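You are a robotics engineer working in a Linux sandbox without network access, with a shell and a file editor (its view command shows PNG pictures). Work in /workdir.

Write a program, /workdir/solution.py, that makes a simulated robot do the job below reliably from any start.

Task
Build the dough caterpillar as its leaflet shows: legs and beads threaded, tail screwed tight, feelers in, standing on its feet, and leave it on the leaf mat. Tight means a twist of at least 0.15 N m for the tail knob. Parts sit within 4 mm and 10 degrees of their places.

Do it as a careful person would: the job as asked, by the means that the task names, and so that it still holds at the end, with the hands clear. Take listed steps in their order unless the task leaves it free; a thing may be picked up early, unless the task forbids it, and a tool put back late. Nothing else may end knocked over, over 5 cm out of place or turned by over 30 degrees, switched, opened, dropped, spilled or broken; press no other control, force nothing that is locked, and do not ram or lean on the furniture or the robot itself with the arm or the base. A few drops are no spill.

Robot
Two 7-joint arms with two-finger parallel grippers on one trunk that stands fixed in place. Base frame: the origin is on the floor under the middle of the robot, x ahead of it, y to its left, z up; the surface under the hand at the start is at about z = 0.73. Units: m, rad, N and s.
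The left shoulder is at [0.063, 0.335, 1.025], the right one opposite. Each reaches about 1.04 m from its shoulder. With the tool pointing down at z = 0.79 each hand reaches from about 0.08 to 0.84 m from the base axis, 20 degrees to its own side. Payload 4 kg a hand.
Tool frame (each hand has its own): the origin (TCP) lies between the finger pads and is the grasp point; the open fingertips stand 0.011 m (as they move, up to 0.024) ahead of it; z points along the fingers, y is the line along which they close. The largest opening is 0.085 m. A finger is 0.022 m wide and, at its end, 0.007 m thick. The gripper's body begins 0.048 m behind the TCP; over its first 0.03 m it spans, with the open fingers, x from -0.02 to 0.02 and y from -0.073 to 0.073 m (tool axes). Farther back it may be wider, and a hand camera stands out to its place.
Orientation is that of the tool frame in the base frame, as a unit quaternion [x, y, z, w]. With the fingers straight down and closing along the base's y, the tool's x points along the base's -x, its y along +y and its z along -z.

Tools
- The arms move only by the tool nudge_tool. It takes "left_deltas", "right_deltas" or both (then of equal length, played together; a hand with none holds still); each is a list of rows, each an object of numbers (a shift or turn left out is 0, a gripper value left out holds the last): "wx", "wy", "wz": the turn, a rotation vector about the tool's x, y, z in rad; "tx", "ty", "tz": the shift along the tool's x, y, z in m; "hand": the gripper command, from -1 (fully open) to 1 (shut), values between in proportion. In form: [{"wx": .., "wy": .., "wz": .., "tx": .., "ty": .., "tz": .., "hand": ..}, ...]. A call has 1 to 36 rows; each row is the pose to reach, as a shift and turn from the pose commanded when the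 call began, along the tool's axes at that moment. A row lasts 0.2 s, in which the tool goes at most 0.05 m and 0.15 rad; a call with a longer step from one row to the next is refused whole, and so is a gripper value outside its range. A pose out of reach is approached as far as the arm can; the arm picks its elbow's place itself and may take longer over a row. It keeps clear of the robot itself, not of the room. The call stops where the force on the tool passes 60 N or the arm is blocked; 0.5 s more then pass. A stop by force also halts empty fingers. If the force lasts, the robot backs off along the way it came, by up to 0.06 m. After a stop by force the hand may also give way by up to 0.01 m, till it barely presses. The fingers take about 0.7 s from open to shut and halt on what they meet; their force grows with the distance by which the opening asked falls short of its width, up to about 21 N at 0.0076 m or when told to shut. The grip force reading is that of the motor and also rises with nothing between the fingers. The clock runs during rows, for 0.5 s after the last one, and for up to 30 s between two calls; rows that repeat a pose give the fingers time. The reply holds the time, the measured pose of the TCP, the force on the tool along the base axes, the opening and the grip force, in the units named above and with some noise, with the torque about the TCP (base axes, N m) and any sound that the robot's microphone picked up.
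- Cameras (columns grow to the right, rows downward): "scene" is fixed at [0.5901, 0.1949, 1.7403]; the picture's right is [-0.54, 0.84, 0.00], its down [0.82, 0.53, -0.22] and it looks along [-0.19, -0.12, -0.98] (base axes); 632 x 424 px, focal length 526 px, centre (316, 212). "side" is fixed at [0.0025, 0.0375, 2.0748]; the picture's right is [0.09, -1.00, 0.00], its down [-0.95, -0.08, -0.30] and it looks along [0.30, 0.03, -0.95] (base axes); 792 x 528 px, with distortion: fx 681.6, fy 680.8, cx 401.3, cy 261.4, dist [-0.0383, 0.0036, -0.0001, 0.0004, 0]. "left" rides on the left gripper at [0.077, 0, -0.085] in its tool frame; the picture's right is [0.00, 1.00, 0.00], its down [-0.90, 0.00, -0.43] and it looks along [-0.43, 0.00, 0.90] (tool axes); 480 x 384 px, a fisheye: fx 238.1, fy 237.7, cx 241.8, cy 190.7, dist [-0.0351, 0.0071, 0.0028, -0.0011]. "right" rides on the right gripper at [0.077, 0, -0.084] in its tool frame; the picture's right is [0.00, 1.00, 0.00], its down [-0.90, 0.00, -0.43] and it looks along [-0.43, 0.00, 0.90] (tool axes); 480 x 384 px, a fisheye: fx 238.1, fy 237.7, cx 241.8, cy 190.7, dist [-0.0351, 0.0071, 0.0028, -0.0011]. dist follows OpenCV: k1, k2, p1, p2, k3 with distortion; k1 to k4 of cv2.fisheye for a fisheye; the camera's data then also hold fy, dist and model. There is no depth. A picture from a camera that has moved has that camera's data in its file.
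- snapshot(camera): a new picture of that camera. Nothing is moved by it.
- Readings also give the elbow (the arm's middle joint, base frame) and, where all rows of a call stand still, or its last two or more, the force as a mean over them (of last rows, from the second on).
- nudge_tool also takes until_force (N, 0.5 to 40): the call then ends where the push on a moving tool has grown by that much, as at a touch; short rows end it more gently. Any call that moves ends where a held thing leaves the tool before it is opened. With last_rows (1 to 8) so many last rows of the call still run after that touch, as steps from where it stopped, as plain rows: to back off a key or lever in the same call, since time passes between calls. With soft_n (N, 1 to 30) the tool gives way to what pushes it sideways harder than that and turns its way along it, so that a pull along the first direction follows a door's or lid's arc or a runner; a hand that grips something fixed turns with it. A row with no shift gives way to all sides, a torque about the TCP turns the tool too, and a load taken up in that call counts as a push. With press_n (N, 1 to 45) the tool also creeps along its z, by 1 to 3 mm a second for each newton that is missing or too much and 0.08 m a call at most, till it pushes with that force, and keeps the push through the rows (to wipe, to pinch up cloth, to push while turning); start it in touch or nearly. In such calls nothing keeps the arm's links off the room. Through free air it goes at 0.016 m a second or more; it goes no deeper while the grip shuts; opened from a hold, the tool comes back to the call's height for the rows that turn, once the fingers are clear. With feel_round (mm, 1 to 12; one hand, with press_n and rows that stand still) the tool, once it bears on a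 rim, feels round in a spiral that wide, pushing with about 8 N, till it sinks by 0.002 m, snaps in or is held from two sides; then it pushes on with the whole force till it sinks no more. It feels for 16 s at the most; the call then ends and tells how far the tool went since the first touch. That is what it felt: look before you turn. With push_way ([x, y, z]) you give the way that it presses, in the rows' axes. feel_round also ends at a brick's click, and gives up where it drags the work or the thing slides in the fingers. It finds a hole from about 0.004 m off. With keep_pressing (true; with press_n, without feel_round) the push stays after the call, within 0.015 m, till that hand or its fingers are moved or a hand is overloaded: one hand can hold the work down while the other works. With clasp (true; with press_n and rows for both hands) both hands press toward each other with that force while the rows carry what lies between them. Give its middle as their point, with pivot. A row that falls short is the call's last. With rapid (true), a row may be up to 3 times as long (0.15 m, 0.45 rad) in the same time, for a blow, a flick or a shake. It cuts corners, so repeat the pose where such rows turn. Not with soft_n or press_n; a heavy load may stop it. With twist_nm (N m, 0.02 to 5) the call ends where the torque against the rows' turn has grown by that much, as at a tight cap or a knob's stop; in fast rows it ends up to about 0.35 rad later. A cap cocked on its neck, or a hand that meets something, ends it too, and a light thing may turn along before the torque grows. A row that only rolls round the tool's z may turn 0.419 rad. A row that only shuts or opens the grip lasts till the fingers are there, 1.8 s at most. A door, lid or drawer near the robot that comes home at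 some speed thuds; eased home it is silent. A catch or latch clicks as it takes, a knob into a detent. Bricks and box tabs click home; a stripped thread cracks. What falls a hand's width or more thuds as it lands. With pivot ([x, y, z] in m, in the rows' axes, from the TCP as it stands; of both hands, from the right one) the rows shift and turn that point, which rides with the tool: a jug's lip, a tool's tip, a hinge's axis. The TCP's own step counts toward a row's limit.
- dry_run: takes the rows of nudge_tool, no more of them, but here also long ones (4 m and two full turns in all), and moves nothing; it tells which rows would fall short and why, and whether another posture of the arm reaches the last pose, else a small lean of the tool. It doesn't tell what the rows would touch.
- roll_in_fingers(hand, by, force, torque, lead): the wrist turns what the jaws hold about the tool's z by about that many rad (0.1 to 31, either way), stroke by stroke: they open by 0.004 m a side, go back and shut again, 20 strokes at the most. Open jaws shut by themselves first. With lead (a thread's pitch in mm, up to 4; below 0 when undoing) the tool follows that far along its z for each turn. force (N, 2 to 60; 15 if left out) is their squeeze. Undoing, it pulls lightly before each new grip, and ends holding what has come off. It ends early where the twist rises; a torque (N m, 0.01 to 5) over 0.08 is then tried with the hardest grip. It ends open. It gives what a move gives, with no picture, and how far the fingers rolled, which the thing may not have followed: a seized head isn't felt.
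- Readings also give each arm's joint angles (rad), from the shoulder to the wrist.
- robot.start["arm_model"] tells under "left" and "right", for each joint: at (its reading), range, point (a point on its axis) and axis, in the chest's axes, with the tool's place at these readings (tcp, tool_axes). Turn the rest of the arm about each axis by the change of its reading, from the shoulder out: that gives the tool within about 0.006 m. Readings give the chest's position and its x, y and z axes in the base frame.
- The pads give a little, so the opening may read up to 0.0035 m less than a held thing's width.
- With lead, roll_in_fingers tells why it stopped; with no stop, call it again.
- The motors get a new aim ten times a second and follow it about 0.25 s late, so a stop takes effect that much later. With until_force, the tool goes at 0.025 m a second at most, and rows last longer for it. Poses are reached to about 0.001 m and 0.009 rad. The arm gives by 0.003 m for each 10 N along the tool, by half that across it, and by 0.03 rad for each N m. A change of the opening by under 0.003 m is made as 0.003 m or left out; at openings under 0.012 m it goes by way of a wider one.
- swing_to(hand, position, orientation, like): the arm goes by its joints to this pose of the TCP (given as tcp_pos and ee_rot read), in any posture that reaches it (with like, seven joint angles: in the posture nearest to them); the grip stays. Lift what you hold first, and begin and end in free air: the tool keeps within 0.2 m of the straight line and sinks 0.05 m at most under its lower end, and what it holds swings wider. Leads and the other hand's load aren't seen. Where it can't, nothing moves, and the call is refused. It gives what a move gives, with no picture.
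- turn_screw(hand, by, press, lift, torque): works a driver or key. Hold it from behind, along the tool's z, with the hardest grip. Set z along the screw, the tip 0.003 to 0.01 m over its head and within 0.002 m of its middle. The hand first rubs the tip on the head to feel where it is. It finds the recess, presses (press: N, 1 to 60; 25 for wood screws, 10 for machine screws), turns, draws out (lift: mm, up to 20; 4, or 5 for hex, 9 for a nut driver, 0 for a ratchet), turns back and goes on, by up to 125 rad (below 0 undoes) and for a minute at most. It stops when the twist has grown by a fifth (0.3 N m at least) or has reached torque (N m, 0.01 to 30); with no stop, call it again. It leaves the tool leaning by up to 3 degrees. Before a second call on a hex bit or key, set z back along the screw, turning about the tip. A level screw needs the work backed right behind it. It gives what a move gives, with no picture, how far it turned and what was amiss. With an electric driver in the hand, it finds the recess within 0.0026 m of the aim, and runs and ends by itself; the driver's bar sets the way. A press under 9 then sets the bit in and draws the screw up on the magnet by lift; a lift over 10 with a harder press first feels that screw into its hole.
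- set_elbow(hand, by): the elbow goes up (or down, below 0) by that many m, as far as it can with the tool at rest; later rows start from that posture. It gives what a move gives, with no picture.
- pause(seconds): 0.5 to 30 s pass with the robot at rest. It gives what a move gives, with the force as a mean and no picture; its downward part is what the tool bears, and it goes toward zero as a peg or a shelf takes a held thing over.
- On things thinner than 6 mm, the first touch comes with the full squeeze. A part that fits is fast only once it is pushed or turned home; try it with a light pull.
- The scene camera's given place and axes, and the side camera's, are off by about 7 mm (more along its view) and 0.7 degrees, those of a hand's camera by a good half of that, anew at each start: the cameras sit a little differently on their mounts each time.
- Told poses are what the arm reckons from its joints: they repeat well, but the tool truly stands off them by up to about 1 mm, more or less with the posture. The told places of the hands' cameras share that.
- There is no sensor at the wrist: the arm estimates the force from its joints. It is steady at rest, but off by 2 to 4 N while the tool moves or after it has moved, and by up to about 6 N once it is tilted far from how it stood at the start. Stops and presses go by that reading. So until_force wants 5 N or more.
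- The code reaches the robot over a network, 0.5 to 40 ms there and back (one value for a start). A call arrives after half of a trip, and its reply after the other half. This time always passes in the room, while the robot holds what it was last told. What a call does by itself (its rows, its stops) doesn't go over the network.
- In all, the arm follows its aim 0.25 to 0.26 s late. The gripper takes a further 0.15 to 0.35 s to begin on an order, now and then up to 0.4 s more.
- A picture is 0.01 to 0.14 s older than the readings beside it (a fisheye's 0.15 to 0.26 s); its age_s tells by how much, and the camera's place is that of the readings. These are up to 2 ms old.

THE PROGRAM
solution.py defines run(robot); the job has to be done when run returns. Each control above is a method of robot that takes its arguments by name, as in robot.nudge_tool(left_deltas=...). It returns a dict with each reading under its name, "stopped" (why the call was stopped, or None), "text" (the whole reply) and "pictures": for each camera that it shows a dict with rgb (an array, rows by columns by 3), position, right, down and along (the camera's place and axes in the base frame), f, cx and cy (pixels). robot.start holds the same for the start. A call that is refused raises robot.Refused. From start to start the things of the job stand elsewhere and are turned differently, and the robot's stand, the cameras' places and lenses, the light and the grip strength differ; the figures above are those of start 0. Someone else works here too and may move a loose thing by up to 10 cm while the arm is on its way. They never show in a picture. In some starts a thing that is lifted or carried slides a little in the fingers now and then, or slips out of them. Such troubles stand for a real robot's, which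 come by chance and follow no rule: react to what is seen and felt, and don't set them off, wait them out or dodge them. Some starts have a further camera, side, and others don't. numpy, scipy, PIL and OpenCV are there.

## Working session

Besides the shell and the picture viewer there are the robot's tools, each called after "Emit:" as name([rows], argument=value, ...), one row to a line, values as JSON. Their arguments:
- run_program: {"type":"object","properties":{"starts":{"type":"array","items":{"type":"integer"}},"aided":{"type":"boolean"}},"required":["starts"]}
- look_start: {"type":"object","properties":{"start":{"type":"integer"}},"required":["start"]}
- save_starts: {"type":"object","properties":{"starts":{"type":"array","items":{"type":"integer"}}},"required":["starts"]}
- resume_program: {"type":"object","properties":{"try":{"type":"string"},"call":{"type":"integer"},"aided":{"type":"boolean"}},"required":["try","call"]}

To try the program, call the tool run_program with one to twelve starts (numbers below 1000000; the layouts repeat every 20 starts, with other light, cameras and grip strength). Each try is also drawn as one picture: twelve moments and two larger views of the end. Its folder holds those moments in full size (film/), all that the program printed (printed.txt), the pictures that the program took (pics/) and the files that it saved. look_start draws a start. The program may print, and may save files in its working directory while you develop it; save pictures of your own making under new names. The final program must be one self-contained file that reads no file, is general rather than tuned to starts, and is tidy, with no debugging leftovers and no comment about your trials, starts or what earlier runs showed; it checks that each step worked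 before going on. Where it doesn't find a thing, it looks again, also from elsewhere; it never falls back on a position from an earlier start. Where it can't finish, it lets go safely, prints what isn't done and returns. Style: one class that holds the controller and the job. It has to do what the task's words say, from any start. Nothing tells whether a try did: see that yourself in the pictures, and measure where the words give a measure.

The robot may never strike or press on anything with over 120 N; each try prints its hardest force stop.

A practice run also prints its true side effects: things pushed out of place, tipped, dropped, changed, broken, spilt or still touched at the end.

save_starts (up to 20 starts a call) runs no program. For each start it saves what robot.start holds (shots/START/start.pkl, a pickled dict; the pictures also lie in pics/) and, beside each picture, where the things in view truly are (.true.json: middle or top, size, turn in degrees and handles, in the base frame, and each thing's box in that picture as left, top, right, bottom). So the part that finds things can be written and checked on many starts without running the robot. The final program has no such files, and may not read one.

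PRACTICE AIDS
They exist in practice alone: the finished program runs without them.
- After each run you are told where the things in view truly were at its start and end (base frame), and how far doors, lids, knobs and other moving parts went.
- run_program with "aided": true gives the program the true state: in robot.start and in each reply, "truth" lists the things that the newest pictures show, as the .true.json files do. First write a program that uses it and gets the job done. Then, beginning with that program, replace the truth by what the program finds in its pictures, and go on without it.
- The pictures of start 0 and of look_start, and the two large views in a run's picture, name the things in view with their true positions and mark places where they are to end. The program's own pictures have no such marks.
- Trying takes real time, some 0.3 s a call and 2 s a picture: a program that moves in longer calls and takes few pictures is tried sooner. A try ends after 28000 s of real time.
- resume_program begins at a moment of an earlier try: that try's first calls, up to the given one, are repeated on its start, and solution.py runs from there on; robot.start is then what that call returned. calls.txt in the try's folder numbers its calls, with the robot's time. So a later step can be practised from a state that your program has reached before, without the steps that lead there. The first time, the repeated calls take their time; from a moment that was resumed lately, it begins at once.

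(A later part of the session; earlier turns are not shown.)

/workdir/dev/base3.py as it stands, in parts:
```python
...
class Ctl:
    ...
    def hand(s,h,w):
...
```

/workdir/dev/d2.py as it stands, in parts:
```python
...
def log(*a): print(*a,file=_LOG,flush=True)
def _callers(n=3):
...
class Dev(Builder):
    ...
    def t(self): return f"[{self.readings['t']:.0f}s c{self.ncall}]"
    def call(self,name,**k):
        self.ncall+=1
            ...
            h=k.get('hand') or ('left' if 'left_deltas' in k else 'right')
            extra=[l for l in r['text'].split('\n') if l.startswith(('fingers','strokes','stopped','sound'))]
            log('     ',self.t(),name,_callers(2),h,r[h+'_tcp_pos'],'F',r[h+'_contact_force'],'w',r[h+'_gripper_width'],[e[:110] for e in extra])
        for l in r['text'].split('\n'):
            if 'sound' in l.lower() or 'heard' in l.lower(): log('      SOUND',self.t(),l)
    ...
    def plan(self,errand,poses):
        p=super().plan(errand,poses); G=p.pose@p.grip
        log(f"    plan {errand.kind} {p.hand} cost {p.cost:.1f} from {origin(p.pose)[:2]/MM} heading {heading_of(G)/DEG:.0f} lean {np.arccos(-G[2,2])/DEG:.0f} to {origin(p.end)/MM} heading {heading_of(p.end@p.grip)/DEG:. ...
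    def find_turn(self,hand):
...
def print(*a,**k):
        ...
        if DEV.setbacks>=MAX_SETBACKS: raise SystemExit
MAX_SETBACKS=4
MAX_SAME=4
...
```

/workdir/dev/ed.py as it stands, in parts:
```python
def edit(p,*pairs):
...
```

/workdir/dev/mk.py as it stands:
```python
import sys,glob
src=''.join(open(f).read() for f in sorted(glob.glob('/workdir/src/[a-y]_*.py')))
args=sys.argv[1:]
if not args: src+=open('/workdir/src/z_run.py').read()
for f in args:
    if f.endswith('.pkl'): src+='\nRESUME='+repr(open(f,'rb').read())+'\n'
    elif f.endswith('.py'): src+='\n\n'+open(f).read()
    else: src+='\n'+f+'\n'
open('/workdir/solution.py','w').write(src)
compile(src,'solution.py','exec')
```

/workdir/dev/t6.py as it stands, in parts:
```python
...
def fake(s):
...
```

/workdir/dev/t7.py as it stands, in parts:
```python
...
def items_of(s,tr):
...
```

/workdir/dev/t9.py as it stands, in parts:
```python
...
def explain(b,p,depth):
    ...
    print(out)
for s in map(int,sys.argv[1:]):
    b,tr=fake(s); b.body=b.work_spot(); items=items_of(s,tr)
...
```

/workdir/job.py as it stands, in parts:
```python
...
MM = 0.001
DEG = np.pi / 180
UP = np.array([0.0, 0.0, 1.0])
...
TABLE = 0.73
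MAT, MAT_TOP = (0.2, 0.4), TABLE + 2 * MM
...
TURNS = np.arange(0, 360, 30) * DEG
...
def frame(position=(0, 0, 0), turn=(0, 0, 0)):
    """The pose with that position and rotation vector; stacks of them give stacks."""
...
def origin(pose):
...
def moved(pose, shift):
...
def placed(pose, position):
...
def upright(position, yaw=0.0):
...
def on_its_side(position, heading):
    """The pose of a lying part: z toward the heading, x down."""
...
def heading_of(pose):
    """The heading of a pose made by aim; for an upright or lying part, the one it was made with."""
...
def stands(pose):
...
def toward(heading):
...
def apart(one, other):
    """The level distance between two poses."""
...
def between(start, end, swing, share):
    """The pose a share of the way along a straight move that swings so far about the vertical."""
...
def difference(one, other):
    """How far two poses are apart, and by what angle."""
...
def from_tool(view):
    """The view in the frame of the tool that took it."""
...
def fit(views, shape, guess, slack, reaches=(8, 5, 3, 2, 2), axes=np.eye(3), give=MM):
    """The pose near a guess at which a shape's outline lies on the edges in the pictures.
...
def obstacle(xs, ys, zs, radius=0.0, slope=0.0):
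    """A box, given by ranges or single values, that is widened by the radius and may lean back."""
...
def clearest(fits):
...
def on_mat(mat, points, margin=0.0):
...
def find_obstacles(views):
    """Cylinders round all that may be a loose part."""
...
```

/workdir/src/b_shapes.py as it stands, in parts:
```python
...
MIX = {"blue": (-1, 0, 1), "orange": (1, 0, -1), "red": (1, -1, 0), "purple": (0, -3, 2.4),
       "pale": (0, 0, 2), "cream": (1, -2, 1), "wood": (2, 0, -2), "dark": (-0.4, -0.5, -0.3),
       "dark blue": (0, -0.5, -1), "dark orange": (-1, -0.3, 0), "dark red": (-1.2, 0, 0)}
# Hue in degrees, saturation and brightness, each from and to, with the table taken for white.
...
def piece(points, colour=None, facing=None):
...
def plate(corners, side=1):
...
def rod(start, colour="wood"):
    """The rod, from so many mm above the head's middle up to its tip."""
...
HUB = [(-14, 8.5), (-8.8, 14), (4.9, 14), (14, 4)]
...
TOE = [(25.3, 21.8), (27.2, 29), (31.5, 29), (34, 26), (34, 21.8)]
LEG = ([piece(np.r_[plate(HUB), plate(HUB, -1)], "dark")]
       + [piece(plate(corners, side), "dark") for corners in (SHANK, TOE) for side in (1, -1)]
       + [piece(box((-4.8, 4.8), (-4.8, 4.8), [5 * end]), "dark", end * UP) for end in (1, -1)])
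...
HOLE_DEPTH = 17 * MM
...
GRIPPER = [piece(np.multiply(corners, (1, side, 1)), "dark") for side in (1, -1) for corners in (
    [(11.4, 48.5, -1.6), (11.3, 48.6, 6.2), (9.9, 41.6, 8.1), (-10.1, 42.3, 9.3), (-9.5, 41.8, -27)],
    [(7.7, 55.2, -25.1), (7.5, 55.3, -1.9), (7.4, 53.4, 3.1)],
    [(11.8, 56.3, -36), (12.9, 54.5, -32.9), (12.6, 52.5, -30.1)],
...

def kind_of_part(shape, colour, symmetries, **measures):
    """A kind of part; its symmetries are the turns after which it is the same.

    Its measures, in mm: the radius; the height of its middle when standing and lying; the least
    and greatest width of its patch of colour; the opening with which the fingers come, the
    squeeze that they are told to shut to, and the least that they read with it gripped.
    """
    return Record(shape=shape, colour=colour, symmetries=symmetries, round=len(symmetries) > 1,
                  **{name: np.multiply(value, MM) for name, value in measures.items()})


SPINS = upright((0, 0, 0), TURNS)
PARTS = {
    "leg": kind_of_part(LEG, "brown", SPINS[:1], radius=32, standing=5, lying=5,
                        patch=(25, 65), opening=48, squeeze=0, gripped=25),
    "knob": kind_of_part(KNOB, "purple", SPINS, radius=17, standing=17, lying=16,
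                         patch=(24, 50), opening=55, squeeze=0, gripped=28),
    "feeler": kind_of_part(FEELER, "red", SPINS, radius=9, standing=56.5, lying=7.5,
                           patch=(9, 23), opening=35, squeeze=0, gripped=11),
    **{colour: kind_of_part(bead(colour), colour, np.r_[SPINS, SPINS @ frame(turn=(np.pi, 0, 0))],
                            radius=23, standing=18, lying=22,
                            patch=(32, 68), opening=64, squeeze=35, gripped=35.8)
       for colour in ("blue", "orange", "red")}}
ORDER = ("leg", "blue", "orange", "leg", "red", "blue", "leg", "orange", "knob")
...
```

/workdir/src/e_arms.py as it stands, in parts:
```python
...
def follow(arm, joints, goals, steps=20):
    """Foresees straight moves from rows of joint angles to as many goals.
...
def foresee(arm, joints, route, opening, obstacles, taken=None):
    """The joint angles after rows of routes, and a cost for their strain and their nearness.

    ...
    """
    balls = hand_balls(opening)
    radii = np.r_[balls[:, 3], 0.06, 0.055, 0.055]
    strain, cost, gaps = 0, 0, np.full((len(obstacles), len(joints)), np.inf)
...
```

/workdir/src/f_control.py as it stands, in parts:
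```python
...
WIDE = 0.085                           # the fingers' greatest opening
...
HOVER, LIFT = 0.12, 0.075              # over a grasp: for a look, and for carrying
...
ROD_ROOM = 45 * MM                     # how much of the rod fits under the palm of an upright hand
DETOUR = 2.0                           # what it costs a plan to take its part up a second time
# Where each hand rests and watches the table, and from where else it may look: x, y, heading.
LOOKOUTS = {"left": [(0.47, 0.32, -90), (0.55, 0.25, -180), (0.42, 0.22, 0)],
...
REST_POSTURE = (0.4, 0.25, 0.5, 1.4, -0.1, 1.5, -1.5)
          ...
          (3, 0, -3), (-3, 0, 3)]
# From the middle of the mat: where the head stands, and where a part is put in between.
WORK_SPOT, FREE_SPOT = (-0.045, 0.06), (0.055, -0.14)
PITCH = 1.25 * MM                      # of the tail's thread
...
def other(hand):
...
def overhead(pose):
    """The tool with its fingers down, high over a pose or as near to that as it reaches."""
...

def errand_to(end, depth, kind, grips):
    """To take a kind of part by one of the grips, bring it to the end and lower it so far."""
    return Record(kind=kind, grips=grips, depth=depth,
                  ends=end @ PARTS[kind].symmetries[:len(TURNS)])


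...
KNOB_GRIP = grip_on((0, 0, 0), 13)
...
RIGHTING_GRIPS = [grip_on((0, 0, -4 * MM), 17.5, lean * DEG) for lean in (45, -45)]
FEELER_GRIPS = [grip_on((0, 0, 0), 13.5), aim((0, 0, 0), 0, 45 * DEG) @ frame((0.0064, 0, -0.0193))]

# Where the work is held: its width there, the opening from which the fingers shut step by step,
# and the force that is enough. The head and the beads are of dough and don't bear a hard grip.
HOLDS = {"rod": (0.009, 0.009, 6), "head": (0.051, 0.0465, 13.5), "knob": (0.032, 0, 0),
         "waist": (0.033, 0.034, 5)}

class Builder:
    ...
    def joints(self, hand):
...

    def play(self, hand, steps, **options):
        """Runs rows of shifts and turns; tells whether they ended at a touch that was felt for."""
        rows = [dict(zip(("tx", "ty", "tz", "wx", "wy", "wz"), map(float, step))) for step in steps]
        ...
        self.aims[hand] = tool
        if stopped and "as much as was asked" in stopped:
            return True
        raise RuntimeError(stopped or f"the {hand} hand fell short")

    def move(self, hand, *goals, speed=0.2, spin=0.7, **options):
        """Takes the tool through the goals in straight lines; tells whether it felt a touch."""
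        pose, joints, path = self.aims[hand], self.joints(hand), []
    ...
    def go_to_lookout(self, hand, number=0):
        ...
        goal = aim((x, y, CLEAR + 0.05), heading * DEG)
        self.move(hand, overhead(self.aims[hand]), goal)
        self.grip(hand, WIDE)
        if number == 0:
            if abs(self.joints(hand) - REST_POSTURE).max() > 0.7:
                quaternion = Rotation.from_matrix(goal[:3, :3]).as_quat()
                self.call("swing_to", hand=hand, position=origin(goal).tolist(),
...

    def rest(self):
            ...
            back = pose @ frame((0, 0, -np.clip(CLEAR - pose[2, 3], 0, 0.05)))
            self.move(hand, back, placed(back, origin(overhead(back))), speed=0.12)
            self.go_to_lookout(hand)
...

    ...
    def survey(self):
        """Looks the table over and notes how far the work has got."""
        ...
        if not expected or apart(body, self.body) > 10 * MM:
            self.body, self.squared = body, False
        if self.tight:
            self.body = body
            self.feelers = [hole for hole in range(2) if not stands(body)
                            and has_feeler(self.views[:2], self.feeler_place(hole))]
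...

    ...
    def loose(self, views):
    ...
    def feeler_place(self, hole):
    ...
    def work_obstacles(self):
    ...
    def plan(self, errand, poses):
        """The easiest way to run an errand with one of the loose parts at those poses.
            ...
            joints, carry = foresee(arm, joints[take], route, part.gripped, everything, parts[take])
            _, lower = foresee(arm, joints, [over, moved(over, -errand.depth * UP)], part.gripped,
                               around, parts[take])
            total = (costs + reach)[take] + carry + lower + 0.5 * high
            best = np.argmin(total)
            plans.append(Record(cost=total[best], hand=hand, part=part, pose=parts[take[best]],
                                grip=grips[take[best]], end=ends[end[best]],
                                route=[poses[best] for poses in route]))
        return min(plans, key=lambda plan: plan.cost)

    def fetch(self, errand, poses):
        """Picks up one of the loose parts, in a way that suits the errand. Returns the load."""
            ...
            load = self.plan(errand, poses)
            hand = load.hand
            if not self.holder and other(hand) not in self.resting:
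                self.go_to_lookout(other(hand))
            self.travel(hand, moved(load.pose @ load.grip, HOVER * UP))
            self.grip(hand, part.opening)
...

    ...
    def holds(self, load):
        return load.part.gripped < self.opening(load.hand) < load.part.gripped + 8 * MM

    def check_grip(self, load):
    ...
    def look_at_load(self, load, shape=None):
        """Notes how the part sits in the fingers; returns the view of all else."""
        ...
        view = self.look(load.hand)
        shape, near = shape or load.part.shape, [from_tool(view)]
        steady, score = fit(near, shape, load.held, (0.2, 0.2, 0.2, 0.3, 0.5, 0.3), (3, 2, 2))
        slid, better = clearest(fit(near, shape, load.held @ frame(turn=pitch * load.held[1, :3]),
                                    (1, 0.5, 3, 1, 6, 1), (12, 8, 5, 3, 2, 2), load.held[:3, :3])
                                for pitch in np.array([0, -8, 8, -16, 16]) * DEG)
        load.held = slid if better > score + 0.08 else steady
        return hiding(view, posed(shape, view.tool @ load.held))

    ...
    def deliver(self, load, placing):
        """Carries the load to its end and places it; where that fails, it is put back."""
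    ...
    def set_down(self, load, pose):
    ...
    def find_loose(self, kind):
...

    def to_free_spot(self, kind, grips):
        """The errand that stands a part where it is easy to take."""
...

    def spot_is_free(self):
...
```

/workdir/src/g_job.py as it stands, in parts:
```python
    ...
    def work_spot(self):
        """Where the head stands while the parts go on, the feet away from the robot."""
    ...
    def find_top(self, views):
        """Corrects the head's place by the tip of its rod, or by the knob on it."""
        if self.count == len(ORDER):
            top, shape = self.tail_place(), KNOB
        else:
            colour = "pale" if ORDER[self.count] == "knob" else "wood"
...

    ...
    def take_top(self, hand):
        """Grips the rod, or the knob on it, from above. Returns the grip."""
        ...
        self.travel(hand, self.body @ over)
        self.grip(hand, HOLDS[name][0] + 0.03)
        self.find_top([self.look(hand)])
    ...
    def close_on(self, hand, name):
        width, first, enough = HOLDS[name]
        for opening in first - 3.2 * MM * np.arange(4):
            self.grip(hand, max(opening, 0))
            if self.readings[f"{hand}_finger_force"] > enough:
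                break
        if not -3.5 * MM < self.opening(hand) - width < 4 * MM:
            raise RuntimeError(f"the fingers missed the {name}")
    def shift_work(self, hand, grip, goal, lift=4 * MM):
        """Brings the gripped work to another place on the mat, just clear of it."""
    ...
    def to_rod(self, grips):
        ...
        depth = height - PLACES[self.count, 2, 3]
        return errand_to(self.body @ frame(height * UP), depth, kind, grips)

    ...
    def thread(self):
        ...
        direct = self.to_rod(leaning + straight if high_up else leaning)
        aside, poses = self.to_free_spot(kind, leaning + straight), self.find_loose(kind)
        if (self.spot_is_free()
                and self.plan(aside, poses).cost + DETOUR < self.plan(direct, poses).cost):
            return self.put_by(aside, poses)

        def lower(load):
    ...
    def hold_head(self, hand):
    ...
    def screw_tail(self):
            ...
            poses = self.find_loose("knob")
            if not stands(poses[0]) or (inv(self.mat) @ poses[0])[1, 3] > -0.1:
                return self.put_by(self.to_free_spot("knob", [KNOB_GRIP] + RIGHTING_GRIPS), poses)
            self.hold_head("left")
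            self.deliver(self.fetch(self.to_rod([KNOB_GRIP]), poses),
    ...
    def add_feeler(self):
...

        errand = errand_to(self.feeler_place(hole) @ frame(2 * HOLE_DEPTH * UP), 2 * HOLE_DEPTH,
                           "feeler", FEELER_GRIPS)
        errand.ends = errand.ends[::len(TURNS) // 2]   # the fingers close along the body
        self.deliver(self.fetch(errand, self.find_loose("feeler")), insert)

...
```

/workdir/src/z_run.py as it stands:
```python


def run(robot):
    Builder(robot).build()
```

```bash
cd /workdir; cat dev/ed.py; cat dev/t6.py | head -30; cp -r src /workdir/dev/src_027; python3 - <<'E'
exec(open('/workdir/dev/ed.py').read())
edit('b_shapes.py',
('''       "pale": (0, 0, 2), "cream": (1, -2, 1), "wood": (2, 0, -2), "dark": (-0.4, -0.5, -0.3),
       "dark blue": (0, -0.5, -1), "dark orange": (-1, -0.3, 0), "dark red": (-1.2, 0, 0)}''',
'''       "pale": (0, 0, 2), "cream": (1, -2, 1), "wood": (2, 0, -2), "brown": (0.1, -1.3, 0),
       "dark": (-0.4, -0.5, -0.3), "dark blue": (0, -0.5, -1), "dark orange": (-1, -0.3, 0),
       "dark red": (-1.2, 0, 0)}'''),
('plate(HUB, -1)], "dark")]','plate(HUB, -1)], "brown")]'),
('[piece(plate(corners, side), "dark") for','[piece(plate(corners, side), "brown") for'),
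('''    [(11.4, 48.5, -1.6), (11.3, 48.6, 6.2), (9.9, 41.6, 8.1), (-10.1, 42.3, 9.3), (-9.5, 41.8, -27)],''',
'''    [(11.4, 48.5, -1.6), (11.3, 48.6, 6.2), (9.9, 41.6, 8.1), (-10.1, 42.3, 9.3),
     (-9.5, 41.8, -27)],'''),
('''


def kind_of_part(shape, colour, symmetries, **measures):
    """A kind of part; its symmetries are the turns after which it is the same.

    Its measures, in mm: the radius; the height of its middle when standing and lying; the least
    and greatest width of its patch of colour; the opening with which the fingers come, the
    squeeze that they are told to shut to, and the least that they read with it gripped.
    """
    return Record(shape=shape, colour=colour, symmetries=symmetries, round=len(symmetries) > 1,
                  **{name: np.multiply(value, MM) for name, value in measures.items()})
''','''

def kind_of_part(shape, colour, symmetries, ways, tilt=6.0, **measures):
    """A kind of part; its symmetries are the turns after which it is the same.

    It is put in place in one of so many ways round, and its outline can tell a tilt in the
    fingers of about so many degrees. Its measures, in mm: the radius; the height of its middle
    when standing and lying; the least and greatest width of its patch of colour; the opening with
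    which the fingers come, the squeeze that they are told to shut to, and the least that they
    read with it gripped.
    """
    return Record(shape=shape, colour=colour, symmetries=symmetries, round=len(symmetries) > 1,
                  ways=SPINS[::len(SPINS) // ways], tilt=tilt,
                  **{name: np.multiply(value, MM) for name, value in measures.items()})
'''),
('''SPINS = upright((0, 0, 0), TURNS)
PARTS = {
    "leg": kind_of_part(LEG, "brown", SPINS[:1], radius''','''# A bead is soft and a firm grip narrows its bore, so it is held lightly and square to the rod.
PARTS = {
    "leg": kind_of_part(LEG, "brown", SPINS[:1], 1, radius'''),
('"purple", SPINS, radius','"purple", SPINS, 12, radius'),
('"red", SPINS, radius','"red", SPINS, 2, radius'),
('opening=35, squeeze=0, gripped=11','opening=35, squeeze=9, gripped=11'),
('''                            radius=23, standing=18, lying=22,
                            patch=(32, 68), opening=64, squeeze=35, gripped=35.8)''',
'''                            4, 0.3, radius=23, standing=18, lying=22,
                            patch=(32, 68), opening=64, squeeze=38, gripped=37)'''),
('''def kind_of_part(''','''SPINS = upright((0, 0, 0), TURNS)


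def kind_of_part('''),
)
edit('e_arms.py',("radii = np.r_[balls[:, 3], 0.06, 0.055, 0.055]","radii = np.r_[balls[:, 3], 0.125, 0.055, 0.055]   # the arm may swing its elbow out a little"))
edit('f_control.py',
('''DETOUR = 2.0                           # what it costs a plan to take its part up a second time
''','''EASY, AWKWARD, RECKLESS = 3, 7, 15     # costs of a plan
'''),
('''# From the middle of the mat: where the head stands, and where a part is put in between.
WORK_SPOT, FREE_SPOT = (-0.045, 0.06), (0.055, -0.14)''','''# From the middle of the mat: where the head stands, and where a part may be put in between.
WORK_SPOT, SPARE_SPOTS = (-0.045, 0.06), [(0.055, -0.14), (-0.05, -0.14), (-0.18, 0.04)]'''),
('''def errand_to(end, depth, kind, grips):
    """To take a kind of part by one of the grips, bring it to the end and lower it so far."""
    return Record(kind=kind, grips=grips, depth=depth,
                  ends=end @ PARTS[kind].symmetries[:len(TURNS)])
''','''def errand_to(ends, depth, kind, grips, tolls=(0,)):
    """To take a kind of part by one of the grips, bring it to one of the ends and lower it so far.

    Each end has a toll: the cost of what remains to be done from there.
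    """
    ways = PARTS[kind].ways
    return Record(kind=kind, grips=grips, depth=depth, tolls=np.repeat(tolls, len(ways)),
                  ends=np.concatenate([end @ ways for end in ends]))
'''),
('''# Where the work is held: its width there, the opening from which the fingers shut step by step,
# and the force that is enough. The head and the beads are of dough and don't bear a hard grip.
HOLDS = {"rod": (0.009, 0.009, 6), "head": (0.051, 0.0465, 13.5), "knob": (0.032, 0, 0),
         "waist": (0.033, 0.034, 5)}''','''# Where the work is held: its width there and the openings to which the fingers shut in turn, in
# mm, and the force that is enough. The head, its rod and the beads don't bear a hard grip.
HOLDS = {"rod": (9, (8.4, 7.2, 6, 4.8), 8), "head": (51, (46.5, 43.3, 40), 13.5),
         "knob": (32, (0,), 0), "waist": (33, (37.2, 34, 30.8, 27.6), 4)}'''),
('''    def play(self, hand, steps, **options):
        """Runs rows of shifts and turns; tells whether they ended at a touch that was felt for."""''',
'''    def play(self, hand, steps, exact=True, **options):
        """Runs rows of shifts and turns; tells whether they ended at a touch that was felt for."""'''),
('''        if stopped and "as much as was asked" in stopped:
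            return True
        raise RuntimeError(stopped or f"the {hand} hand fell short")
''','''        if stopped and "as much as was asked" in stopped:
            return True
        if stopped or exact:
            raise RuntimeError(stopped or f"the {hand} hand fell short")
        return False
'''),
('''        self.move(hand, overhead(self.aims[hand]), goal)
        self.grip(hand, WIDE)
        if number == 0:
            if abs(self.joints(hand) - REST_POSTURE).max() > 0.7:
''','''        self.move(hand, overhead(self.aims[hand]), goal, exact=False)
        self.grip(hand, WIDE)
        if number == 0:
            if (abs(self.joints(hand) - REST_POSTURE).max() > 0.7
                    or difference(self.aims[hand], goal)[0] > 0.01):
'''),
("placed(back, origin(overhead(back))), speed=0.12)","placed(back, origin(overhead(back))), speed=0.12, exact=False)"),
('''            self.body, self.squared = body, False
        if self.tight:''','''            self.body, self.squared = body, False
        elif apart(body, self.body) > 3 * MM:
            self.body = placed(self.body, origin(body))
        if self.tight:'''),
('''            _, lower = foresee(arm, joints, [over, moved(over, -errand.depth * UP)], part.gripped,
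                               around, parts[take])
            total = (costs + reach)[take] + carry + lower + 0.5 * high
''','''            joints, lower = foresee(arm, joints, [over, moved(over, -errand.depth * UP)],
                                    part.gripped, around, parts[take])
            leave = 4 * follow(arm, joints, overhead(over)).strain ** 2
            total = ((costs + reach)[take] + carry + np.maximum(lower, leave) + 0.5 * high
                     + errand.tolls[end])
'''),
('''            best = np.argmin(total)
            plans.append(Record(cost=total[best], hand=hand, part=part, pose=parts[take[best]],
                                grip=grips[take[best]], end=ends[end[best]],
''','''            best = np.argmin(total)
            plans.append(Record(cost=total[best], toll=errand.tolls[end[best]], hand=hand, part=part,
                                pose=parts[take[best]], grip=grips[take[best]], end=ends[end[best]],
'''),
('''            hand = load.hand
            if not self.holder and other(hand)''','''            hand = load.hand
            if load.cost - load.toll > RECKLESS:
                raise RuntimeError(f"there is no safe way to take the {kind}")
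            if not self.holder and other(hand)'''),
('''        return load.part.gripped < self.opening(load.hand) < load.part.gripped + 8 * MM
''','''        return (0 < self.opening(load.hand) - load.part.gripped < 8 * MM
                and self.readings[f"{load.hand}_finger_force"] > 0.8)
'''),
('''        shape, near = shape or load.part.shape, [from_tool(view)]
''','''        shape, near, tilt = shape or load.part.shape, [from_tool(view)], load.part.tilt
'''),
('''        slid, better = clearest(fit(near, shape, load.held @ frame(turn=pitch * load.held[1, :3]),
                                    (1, 0.5, 3, 1, 6, 1), (12, 8, 5, 3, 2, 2), load.held[:3, :3])
                                for pitch in np.array([0, -8, 8, -16, 16]) * DEG)
''','''        slid, better = clearest(fit(near, shape, load.held @ frame(turn=pitch * load.held[1, :3]),
                                    (1, 0.5, 3, 1, tilt, 1), (12, 8, 5, 3, 2, 2), load.held[:3, :3])
                                for pitch in np.array([0, -4, 4, -8, 8]) / 3 * tilt * DEG)
'''),
)
s=open('/workdir/src/f_control.py').read()
s=s[:s.index('    def to_free_spot')]+'''    def to_spare_spot(self, kind, grips, toll):
        """The errand that stands a part where it is easy to take; toll rates a pose for that."""
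        things = find_obstacles(self.loose(self.views)) + self.work_obstacles()
        spots = [self.mat @ frame((x, y, PARTS[kind].standing + LIFT)) for x, y in SPARE_SPOTS]
        spots = [moved(spot, (TABLE - MAT_TOP) * (not on_mat(self.mat, origin(spot)[None])) * UP)
                 for spot in spots]
        crowded = [any(norm(each.low[:2] - origin(spot)[:2]) < each.radius + 0.04 for each in things)
                   for spot in spots]
        tolls = [100 if taken else toll(moved(spot, -LIFT * UP))
                 for spot, taken in zip(spots, crowded)]
        return errand_to(spots, LIFT, kind, grips, tolls)

    def put_by(self, errand, poses):
        """Takes a part to a spare spot; where the work is in the way, that is moved first."""
        def stand(load):
            self.look_at_load(load)
            self.set_down(load, moved(load.end, -errand.depth * UP))

        load = self.plan(errand, poses)
        if load.cost - load.toll > AWKWARD and apart(load.pose, self.body) < 0.12:
            away = np.copysign(0.09, self.body[1, 3] - load.pose[1, 3])
            self.squared = False
            self.shift_work("left", self.take_top("left"), moved(self.body, (0, away, 0)))
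            self.survey()
        self.deliver(self.fetch(errand, poses), stand)
'''
open('/workdir/src/f_control.py','w').write(s)
edit('g_job.py',
('self.grip(hand, HOLDS[name][0] + 0.03)','self.grip(hand, HOLDS[name][0] * MM + 0.03)'),
('''        width, first, enough = HOLDS[name]
        for opening in first - 3.2 * MM * np.arange(4):
            self.grip(hand, max(opening, 0))
''','''        width, openings, enough = HOLDS[name]
        for opening in openings:
            self.grip(hand, opening * MM)
'''),
('if not -3.5 * MM < self.opening(hand) - width < 4 * MM:','if not -3.5 < self.opening(hand) / MM - width < 5:'),
('return errand_to(self.body @ frame(height * UP), depth, kind, grips)','return errand_to([self.body @ frame(height * UP)], depth, kind, grips)'),
('''        aside, poses = self.to_free_spot(kind, leaning + straight), self.find_loose(kind)
        if (self.spot_is_free()
                and self.plan(aside, poses).cost + DETOUR < self.plan(direct, poses).cost):
            return self.put_by(aside, poses)
''','''        poses = self.find_loose(kind)
        cost = self.plan(direct, poses).cost
        if cost > EASY:
            aside = self.to_spare_spot(kind, leaning + straight,
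                                       lambda pose: self.plan(direct, [pose]).cost)
            if cost > AWKWARD or self.plan(aside, poses).cost < cost:
                return self.put_by(aside, poses)
'''),
('''        if self.count == len(ORDER):
            self.hold_head("left")
''','''        def in_the_way(pose):
            return (inv(self.mat) @ pose)[1, 3] > -0.1

        if not stands(self.body):
            raise RuntimeError("the caterpillar has fallen over with its tail loose")
        if self.count == len(ORDER):
            self.hold_head("left")
'''),
('''            if not stands(poses[0]) or (inv(self.mat) @ poses[0])[1, 3] > -0.1:
                return self.put_by(self.to_free_spot("knob", [KNOB_GRIP] + RIGHTING_GRIPS), poses)
''','''            if not stands(poses[0]) or in_the_way(poses[0]):
                aside = self.to_spare_spot("knob", [KNOB_GRIP] + RIGHTING_GRIPS,
                                           lambda pose: EASY * in_the_way(pose))
                return self.put_by(aside, poses)
'''),
('''        errand = errand_to(self.feeler_place(hole) @ frame(2 * HOLE_DEPTH * UP), 2 * HOLE_DEPTH,
                           "feeler", FEELER_GRIPS)
        errand.ends = errand.ends[::len(TURNS) // 2]   # the fingers close along the body
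''','''        errand = errand_to([self.feeler_place(hole) @ frame(2 * HOLE_DEPTH * UP)], 2 * HOLE_DEPTH,
                           "feeler", FEELER_GRIPS)
'''),
)
E
sed -i 's/#.*//;' /dev/null; python3 dev/t20.py | grep fit
```

```text
def edit(p,*pairs):
    p='/workdir/src/'+p if '/' not in p else p
    s=open(p).read()
    for a,b in pairs:
        assert s.count(a)==1,(s.count(a),a)
        s=s.replace(a,b)
    open(p,'w').write(s)
exec(open('dev/lib.py').read())
def fake(s):
    st=pickle.load(open(f'shots/{s}/start.pkl','rb'))
    b=Builder(Record(start=st)); b.readings=dict(st)
    tr={}
    for f in glob.glob(f'shots/{s}/pics/*.true.json'):
        for t in json.load(open(f))['things']: tr[t['name'],tuple(t.get('centre',t.get('top',())))]=t
    tr=list(tr.values())
    for h in HANDS:
        x,y,hd=LOOKOUTS[h][0]; g=aim((x,y,1.11),hd*DEG); q=np.array([REST_POSTURE])
        for _ in range(2): q=follow(b.arms[h],q,g[None]).joints
        b.readings[h+'_joint angles']=q[0]; b.aims[h]=g
    b.mat=upright((0.535,0.04,MAT_TOP)); return b,tr
def colour(s,t):
    for h in HANDS:
        v,_=start_view(s,h,MOUNTS[s][h]); C=np.array(t['centre'])
        px=project(v,np.array([C+[.016*np.cos(a),.016*np.sin(a),.012] for a in range(6)]))
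        if in_picture(v,px).all():
            c=sample(v,px[None]); sc={k:coloured(c,k).sum() for k in('blue','orange','red')}
            if max(sc.values())>=3: return max(sc,key=sc.get)
if __name__=='__main__':
  YAW=float(sys.argv[1])*DEG; job.SPOT=(float(sys.argv[2]),float(sys.argv[3]))
  for s in range(20):
    b,tr=fake(s); b.body=b.work_spot()@upright((0,0,0),YAW)
    items=[]
    for t in tr:
        k={'leg piece':'leg','tail knob':'knob','feeler':'feeler'}.get(t['name']) or (colour(s,t) or '?' if t['name']=='dough bead' else None)
        if k: items.append([k,true_pose(t),np.array(t['centre'])])
    for it in items:
        if it[0]=='?':
  fit [468.78 389.74 735.    -0.     0.   144.23] 0.75
  fit [528.8  -24.17 737.     0.     0.     0.29] 0.81
  fit [529.06 -24.19 736.99  -0.     0.    -1.61] 0.83
  fit [ 970.02  -17.87  735.01    0.      0.   -143.49] 0.56
  fit [475.99  14.73 736.99   0.    -0.    -4.05] 0.89
  fit [468.32 388.77 734.99  -0.     0.   144.73] 0.81sed: couldn't edit /dev/null: not a regular file
```

```bash
cd /workdir; python3 - <<'E'
exec(open('/workdir/dev/ed.py').read())
edit('f_control.py',
('''    def put_by(self, errand, poses):''','''    def hemmed_in(self, load):
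        return load.cost - load.toll > AWKWARD and apart(load.pose, self.body) < 0.12

    def put_by(self, errand, poses):'''),
('''        if load.cost - load.toll > AWKWARD and apart(load.pose, self.body) < 0.12:
            away''','''        if self.hemmed_in(load):
            away'''))
edit('g_job.py',
('''        cost = self.plan(direct, poses).cost
        if cost > EASY:''','''        load = self.plan(direct, poses)
        if load.cost > EASY:'''),
("if cost > AWKWARD or self.plan(aside, poses).cost < cost:","if self.hemmed_in(load) or self.plan(aside, poses).cost < load.cost:"))
s=open('/workdir/dev/t9.py').read()
head=s[:s.index('for s in map(int')]
open('/workdir/dev/t9.py','w').write(head+'''
def trial(s,drop=None,verbose=True):
    b,tr=fake(s); b.body=b.work_spot(); items=items_of(s,tr)
    ly=([t['centre'][1] for t in tr if 'leaflet' in t['name']]+[0.06])[0]
    b.leaflet=obstacle((0.645,2),(ly-0.22,ly+0.22),(0,0.995),slope=0.72)
    job.find_obstacles=lambda v:[obstacle(*c[:2],(0,TABLE+PARTS[k].standing+PARTS[k].lying),PARTS[k].radius) for k,p,c in items]
    out=[]; t0=time.time()
    def fetch(e,poses):
        b.p=b.plan(e,poses); b.kind=e.kind
        if b.p.cost-b.p.toll>verbose: print(s,'count',b.count); explain(b,b.p,e.depth)
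        raise Stop
    def shift(h,g,goal): b.body=goal; out.append('SHIFT')
    b.take_top=lambda h:None; b.shift_work=shift; b.survey=lambda:None
    b.fetch=fetch; b.find_loose=lambda kind:[p for k,p,c in items if k==kind]; b.hold_head=lambda h:setattr(b,'holder',h)
    while len(b.feelers)<2 and len(out)<22:
        try: (b.thread if b.count<8 else b.screw_tail if b.count<9 else b.add_feeler)()
        except Stop: pass
        b.holder=None
        if b.count<9: b.body=b.work_spot()
        p=b.p; items[:]=[it for it in items if apart(it[1],p.pose)>1e-4]
        staged=p.end[2,3]<0.85 and b.count<9
        tag=''
        if drop and drop[0]==b.count:
            P=drop[1](b.kind); drop=None; tag=f'DROP({P[0,3]:.2f},{P[1,3]:.2f},{heading_of(P)/DEG:.0f}{"" if stands(P) else "L"})'
            items.append([b.kind,P,origin(P)+0.01*(b.kind=='leg')*P[:3,0]])
        elif staged: P=moved(p.end,-LIFT*UP); items.append([b.kind,P,origin(P)+(0.01*(b.kind=='leg'),0,0)]); tag='>'+'ACB'[np.argmin([norm(origin(P)[:2]-origin(b.mat)[:2]-q) for q in SPARE_SPOTS])]
        elif b.count<9:
            b.count+=1
            if b.count==9: b.body=b.mat@on_its_side((0,0.122,0.034),-np.pi/2)
        else: b.feelers.append(min({0,1}-set(b.feelers),key=lambda h:b.feeler_place(h)[0,3]))
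        out.append(f"{b.kind[0].upper()}{p.hand[0]}{'/' if p.grip[2,2]>-.95 else '|'}{'H' if p.route[0][2,3]>1 else ''}{p.cost-p.toll:.1f}{tag}")
    print(s,' '.join(out),round(time.time()-t0),flush=True)
if __name__=='__main__':
    for s in map(int,sys.argv[1:]): trial(s,None,4.5)
''')
E
export OMP_NUM_THREADS=1; (python3 dev/t9.py 0 1 2 3 4 5 6 7 8 9 > v/p1.txt 2>&1 & python3 dev/t9.py 10 11 12 13 14 15 16 17 18 19 > v/p2.txt 2>&1; wait); cat v/p1.txt v/p2.txt
```

```text
0 Lr|1.3>A Lr/2.1 Bl/1.7 Or/1.6 Ll|1.6>B Lr/1.8 Rr/1.5 Br/1.5 Lr|3.2 Ol|0.9 Kr|1.0 Fl|0.7 Fl|1.9 22
1 Lr/2.9 Bl/1.6 Or/1.6 Lr|1.6>C Lr/1.8 Rr/1.5 Br/1.6 Ll|1.1 Ol|1.0 Kr|1.1 Fl|0.8 Fl|1.9 18
2 Lr/2.3 Bl/1.7 Or/1.6 Lr|1.3>B Lr/1.8 Rr/1.5 Br/1.5 Ll|1.4>B Ll|1.3 Ol|0.9 Kr|1.1 Fl|0.7 Fl|1.9 19
3 Lr|1.4>A Lr/2.1 Br/1.7 Or/1.6 Lr|H2.1>A Lr/2.3 Rr/1.6 Bl/1.6 Ll|1.2 Ol|0.9 Kr|1.0 Fl|0.7 Fl|1.9 21
4 Lr|1.0>C Lr/1.8 Bl/1.7 Or/1.6 Lr/1.9 Rr/1.9 Br/1.5 Ll|2.1 Ol|0.9 Kr|1.0 Fl|0.7 Fl|1.9 19
5 Lr/1.9 Bl/1.6 Or/1.7 Ll|1.1>B Lr/1.8 Rr/1.6 Br/1.5 Lr|1.6 Ol|0.9 Kr|1.1 Fl|0.7 Fl|1.9 18
6 Lr/2.0 Bl/1.7 Or/1.7 Ll|1.8>B Lr/1.8 Rr/1.6 Br/1.5 Lr|2.1 Ol|0.9 Kr|1.0 Fl|0.7 Fl|1.9 17
7 Lr/2.0 Bl/1.7 Or/1.5 Lr|1.1>B Lr/1.8 Rr/1.6 Br/1.5 Ll|1.6 Ol|0.9 Kr|1.1 Fl|0.7 Fl|1.9 18
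8 Lr/1.9 Bl/1.6 Or/1.7 Ll|1.0>B Lr/1.8 Rr/1.6 Br/1.5 Lr|1.2 Ol|0.9 Kr|1.1 Fl|0.7 Fl|1.9 18
9 Lr|1.2>A Lr/2.1 Bl/1.6 Or/1.7 Lr/1.9 Rr/1.5 Br/1.5 Ll|1.9>B Ll|1.3 Ol|0.9 Kr|1.1 Fl|0.7 Fl|1.9 20
10 Lr/2.0 Bl/1.5 Or/1.7 Lr|1.7>B Lr/1.8 Rr/1.6 Br/1.5 Ll|H4.3 Ol|0.9 Kr|1.0 Fl|0.7 Fl|1.9 19
11 Lr/2.7 Bl/1.6 Or/1.6 Lr|1.2>B Lr/1.8 Rr/1.5 Br/1.5 Ll|2.0>B Ll|1.3 Ol|0.9 Kr|1.0 Fl|0.7 Fl|1.9 20
12 Lr|2.0>A Lr/2.1 Bl/1.6 Or/1.8 Ll|2.5>B Lr/1.9 Rr/1.5 Br/1.5 Lr|2.8 Ol|0.9 Kr|1.0 Fl|0.7 Fl|1.9 21
13 Lr/2.0 Bl/1.6 Or/1.6 Ll/2.3 Rr/1.5 Br/1.4 Ll|H2.6>B Ll|1.3 Ol|0.9 Kr|1.0 Fl|0.7 Fl|1.9 18
14 Lr/2.2 Bl/1.6 Or/1.7 Lr|1.8>A Lr/2.3 Rr/1.5 Br/1.5 Ll|1.2 Ol|0.9 Kr|1.1 Fl|0.7 Fl|1.9 18
15 Lr|1.3>A Lr/2.1 Bl/1.6 Or/1.6 Lr/1.9 Rr/1.6 Br/1.5 Ll|1.2 Ol|0.9 Kr|1.0 Fl|0.7 Fl|1.9 20
16 Lr/1.9 Bl/1.6 Or/1.7 Ll|1.4>B Lr/1.8 Rr/1.6 Br/1.5 Lr|2.5 Ol|0.9 Kr|1.0 Fl|0.7 Fl|1.9 18
17 Lr/2.0 Br/1.7 Or/1.6 Ll|1.1>B Lr/1.8 Rr/1.6 Bl/1.7 Lr|1.8 Ol|0.9 Kr|1.5 Fl|0.7 Fl|1.9 18
18 Lr/2.0 Br/1.6 Or/1.6 Ll|1.4>B Lr/1.8 Rr/1.6 Bl/1.7 Lr|3.3 Ol|0.9 Kr|1.1 Fl|0.7 Fl|1.9 20
19 count 6
    right part [ 0.308 -0.209] grasp heading -155 end heading 180 cost 4.6:
       reach base 2.3 strain 0.65 q [ 0.5  0.6  0.   2.4 -0.2  0.1  0.2]
       carry base 2.2 strain 0.64 q [ 1.   0.4  0.4  1.4 -0.2  1.4 -0.6]
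       lower base 0.2 strain 0.00 q [ 0.9  0.8  0.3  1.  -0.2  1.4 -0.7]
19 Lr/1.9 Bl/1.5 Or/1.6 Ll|1.3>B Lr/1.8 Rr/1.5 Br/1.5 Lr|4.6 Ol|0.9 Kr|1.0 Fl|0.8 Fl|2.0 19
```

```bash
cd /workdir; cat > dev/t22.py <<'E'
exec(open('dev/t9.py').read().split("if __name__=='__main__':\n    for s in map")[0])
for seed in map(int,sys.argv[1:]):
    r=np.random.default_rng(seed); count=r.choice([0,3,6,6,1,4,7,8])
    def where(kind):
        while True:
            d=r.uniform(0.055,0.16); a=r.uniform(0,6.28); p=np.array([0.49,0.1,0])+d*toward(a)
            if p[0]<0.62: break
        part=PARTS[kind]; yaw=r.uniform(-3.14,3.14)
        if kind!='leg' and r.random()<0.6: return on_its_side(p+(MAT_TOP+part.lying)*UP,yaw)
        return upright(p+(MAT_TOP+part.standing)*UP,yaw)
    trial(seed%20,(count,where),7)
E
export OMP_NUM_THREADS=1; (python3 dev/t22.py $(seq 100 113) > v/p1.txt 2>&1 & python3 dev/t22.py $(seq 114 127) > v/p2.txt 2>&1; wait); cat v/p1.txt v/p2.txt | sed -E 's/ Fl.*//' | cut -c1-250
```

```text
0 Lr|1.3>A Lr/2.1 Bl/1.7 Or/1.6 Ll|1.6>B Lr/1.8 Rr/1.5 Br/1.5 Lr|3.2 Ol|0.9DROP(0.46,0.21,-164) Ol|0.9 Kr|1.0
1 Lr/2.9 Bl/1.6 Or/1.6 Lr|1.6>C Lr/1.8 Rr/1.5 Br/1.6 Ll|1.1DROP(0.51,0.01,33) Lr/H5.1 Ol|1.0 Kr|1.1
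2 Lr/2.3 Bl/1.7 Or/1.6 Lr|1.3>B Lr/1.8 Rr/1.5 Br/1.5 Ll|1.4DROP(0.54,-0.00,-73) Lr|H2.9 Ol|0.9 Kr|1.1
3 Lr|1.4>A Lr/2.1 Br/1.7DROP(0.52,0.17,130) Bl/1.6 Or/1.6 Lr|H2.1>A Lr/2.3 Rr/1.6 Bl/1.6 Ll|1.2 Ol|0.9 Kr|1.0
4 count 4
    left part [0.517 0.225] grasp heading -135 end heading -90 cost 23.3:
       reach base 0.5 strain 0.04 q [ 1.3  1.1  0.7  2.   0.8  0.3 -2.5] [[0.49 0.1 ] z0.87 r0.040: 10.5 gap -13]
       carry base 0.4 strain 0.00 q [ 0.2  0.5  0.5  1.6 -0.9  1.5 -1. ] [[0.49 0.1 ] z0.87 r0.040: 10.5 gap -13]
       lower base 0.2 strain 0.00 q [ 0.3  0.6  0.4  1.9 -1.1  1.1 -0.8]
4 Lr|1.0>C Lr/1.8 Bl/1.7 Or/1.6 Lr/1.9 Rr/1.9DROP(0.52,0.22,-135L) Rl/H23.3 Br/1.5 Ll|2.1 Ol|0.9 Kr|1.0
5 Lr/1.9 Bl/1.6 Or/1.7 Ll|1.1>B Lr/1.8 Rr/1.6 Br/1.5 Lr|1.6DROP(0.40,0.17,-106) Ll|H4.3 Ol|0.9 Kr|1.1
6 Lr/2.0 Bl/1.7DROP(0.53,0.14,-13) Bl/1.8 Or/1.7 Ll|1.8>B Lr/1.8 Rr/1.6 Bl/H4.0 Lr|2.1 Ol|0.9 Kr|1.0
7 Lr/2.0DROP(0.38,0.10,84) Lr|0.9>A Lr/2.1 Bl/1.7 Or/1.5 SHIFT Lr|1.2>A Lr/2.3 Rr/1.6 Br/1.5 Ll|1.6 Ol|0.9 Kr|1.1
8 Lr/1.9DROP(0.58,0.18,-54) Ll|1.0>B Lr/1.9 Bl/1.6 Or/1.7 Lr|1.0>B Lr/1.8 Rr/1.6 Br/1.5 Ll|2.1 Ol|0.9 Kr|1.1
9 Lr|1.2>A Lr/2.1 Bl/1.6DROP(0.49,-0.04,-61L) Bl/1.7 Or/1.7 Lr/1.9 Rr/1.5 Br/1.9 Ll|1.9>B Ll|1.3 Ol|0.9 Kr|1.1
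10 Lr/2.0 Bl/1.5DROP(0.46,-0.01,1L) Br/1.9 Or/1.7 Lr|1.7>B Lr/1.8 Rr/1.6 Br/H5.0 Ll|H4.3 Ol|0.9 Kr|1.0
11 Lr/2.7 Bl/1.6 Or/1.6 Lr|1.2>B Lr/1.8 Rr/1.5 Br/1.5 Ll|2.0DROP(0.42,0.10,57) Ll/H4.1 Ol|0.9 Kr|1.0
12 Lr|2.0>A Lr/2.1 Bl/1.6 Or/1.8 Ll|2.5DROP(0.53,-0.04,-174) Lr|0.9>A Lr/2.3 Rr/1.5 Br/1.5 Lr|2.8 Ol|0.9 Kr|1.0
13 Lr/2.0 Bl/1.6 Or/1.6 Ll/2.3 Rr/1.5 Br/1.4 Ll|H2.6DROP(0.53,0.16,40) SHIFT Ll|1.8>B Ll|1.3 Ol|0.9 Kr|1.0
14 Lr/2.2 Bl/1.6 Or/1.7 Lr|1.8DROP(0.43,0.13,73) Ll|1.0>B Lr|1.5>A Lr/2.3 Rr/1.5 Br/1.5 SHIFT Ll|0.8>B Ll|1.3 Ol|0.9 Kr|1.1
15 Lr|1.3>A Lr/2.1 Bl/1.6 Or/1.6 Lr/1.9 Rr/1.6DROP(0.38,0.07,116L) Rr/3.2 Br/1.5 Ll|1.2 Ol|0.9 Kr|1.0
16 Lr/1.9 Bl/1.6 Or/1.7 Ll|1.4DROP(0.34,0.09,35) Lr/1.9 Rr/1.6 Br/1.5 Lr|2.5 Ol|0.9 Kr|1.0
17 Lr/2.0 Br/1.7 Or/1.6 Ll|1.1DROP(0.43,0.06,-50) Lr|1.6>B Lr/1.8 Rr/1.6 Bl/1.7 SHIFT Lr|0.9>C Lr|1.0 Ol|0.9 Kr|1.5
18 Lr/2.0 Br/1.6 Or/1.6 Ll|1.4>B Lr/1.8 Rr/1.6 Bl/1.7 Lr|3.3DROP(0.46,0.25,-102) Ll|H3.3 Ol|0.9 Kr|1.1
19 Lr/1.9 Bl/1.5 Or/1.6 Ll|1.3>B Lr/1.8 Rr/1.5 Br/1.5 Lr|4.6DROP(0.55,-0.02,-128) Lr|1.1 Ol|0.9 Kr|1.0
0 Lr|1.3>A Lr/2.1 Bl/1.7 Or/1.6 Ll|1.6>B Lr/1.8 Rr/1.5 Br/1.5 Lr|3.2DROP(0.49,0.16,55) SHIFT Ll|0.8>B Ll|1.3 Ol|0.9 Kr|1.0
1 Lr/2.9 Bl/1.6 Or/1.6 Lr|1.6>C Lr/1.8 Rr/1.5 Br/1.6 Ll|1.1DROP(0.53,0.02,29) SHIFT Lr|0.9>C Lr|1.0 Ol|1.0 Kr|1.1
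2 Lr/2.3 Bl/1.7 Or/1.6 Lr|1.3>B Lr/1.8 Rr/1.5 Br/1.5 Ll|1.4>B Ll|1.3 Ol|0.9DROP(0.44,0.15,-105) Ol/2.4 Kr|1.1
3 Lr|1.4DROP(0.50,0.16,-114) Lr|H2.1>A Lr/2.1 Br/1.7 Or/1.6 Ll|1.0>B Lr/1.8 Rr/1.6 Bl/1.6 SHIFT Ll|H2.0>B Ll|1.3 Ol|0.9 Kr|1.0
4 Lr|1.0>C Lr/1.8 Bl/1.7 Or/1.6 Lr/1.9 Rr/1.9 Br/1.5 Ll|2.1 Ol|0.9 Kr|1.0DROP(0.42,-0.01,158L) Kr/1.4>C Kr|0.8
5 Lr/1.9 Bl/1.6 Or/1.7 Ll|1.1>B Lr/1.8 Rr/1.6 Br/1.5 Lr|1.6DROP(0.41,0.17,-115) SHIFT Ll|1.0>B Ll|1.3 Ol|0.9 Kr|1.1
6 Lr/2.0 Bl/1.7 Or/1.7 Ll|1.8>B Lr/1.8 Rr/1.6 Br/1.5 Lr|2.1DROP(0.60,0.21,-143) Ll|1.3 Ol|0.9 Kr|1.0
7 count 5
    left part [0.467 0.173] grasp heading -32 end heading 180 cost 11.6:
       reach base 5.7 strain 1.14 q [ 0.6  1.4  0.5  0.8 -0.2  1.9 -2.8]
       carry base 3.2 strain 0.85 q [ 0.1  1.1 -0.4  1.1  0.1  1.7 -0.4] [[0.49 0.01] z1.00 r0.015: 0.5 gap 9]
       lower base 0.2 strain 0.00 q [ 0.3  1.1 -0.4  1.4 -0.   1.3 -0.5]
7 Lr/2.0 Bl/1.7DROP(0.47,0.17,148L) Bl/1.8 Or/1.5 Lr|1.1>B Lr/1.8 Rr/1.6 SHIFT Bl/10.0>B Br/1.5 Ll|1.6 Ol|0.9 Kr|1.1
```

```bash
cd /workdir; python3 - <<'E'
exec(open('/workdir/dev/ed.py').read())
edit('f_control.py',("apart(load.pose, self.body) < 0.12","apart(load.pose, self.body) < 0.16"))
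edit('/workdir/dev/d2.py',
("        for l in r['text'].split('\\n'):\n            if 'sound'","        if r['left_elbow'][1]>0.39: log('      ELBOW',self.t(),_callers(2),r['left_elbow'])\n        for l in r['text'].split('\\n'):\n            if 'sound'"),
("cost {p.cost:.1f} from","cost {p.cost:.1f} toll {p.toll:.1f} from"),
("MAX_SETBACKS=4","MAX_SETBACKS=5"))
E
sed -i 's/cost (\[\\d.\]+).\*lean/cost ([\\d.]+).*lean/' dev/beads.py; python3 dev/mk.py dev/d2.py
```

```text
(no output)
```

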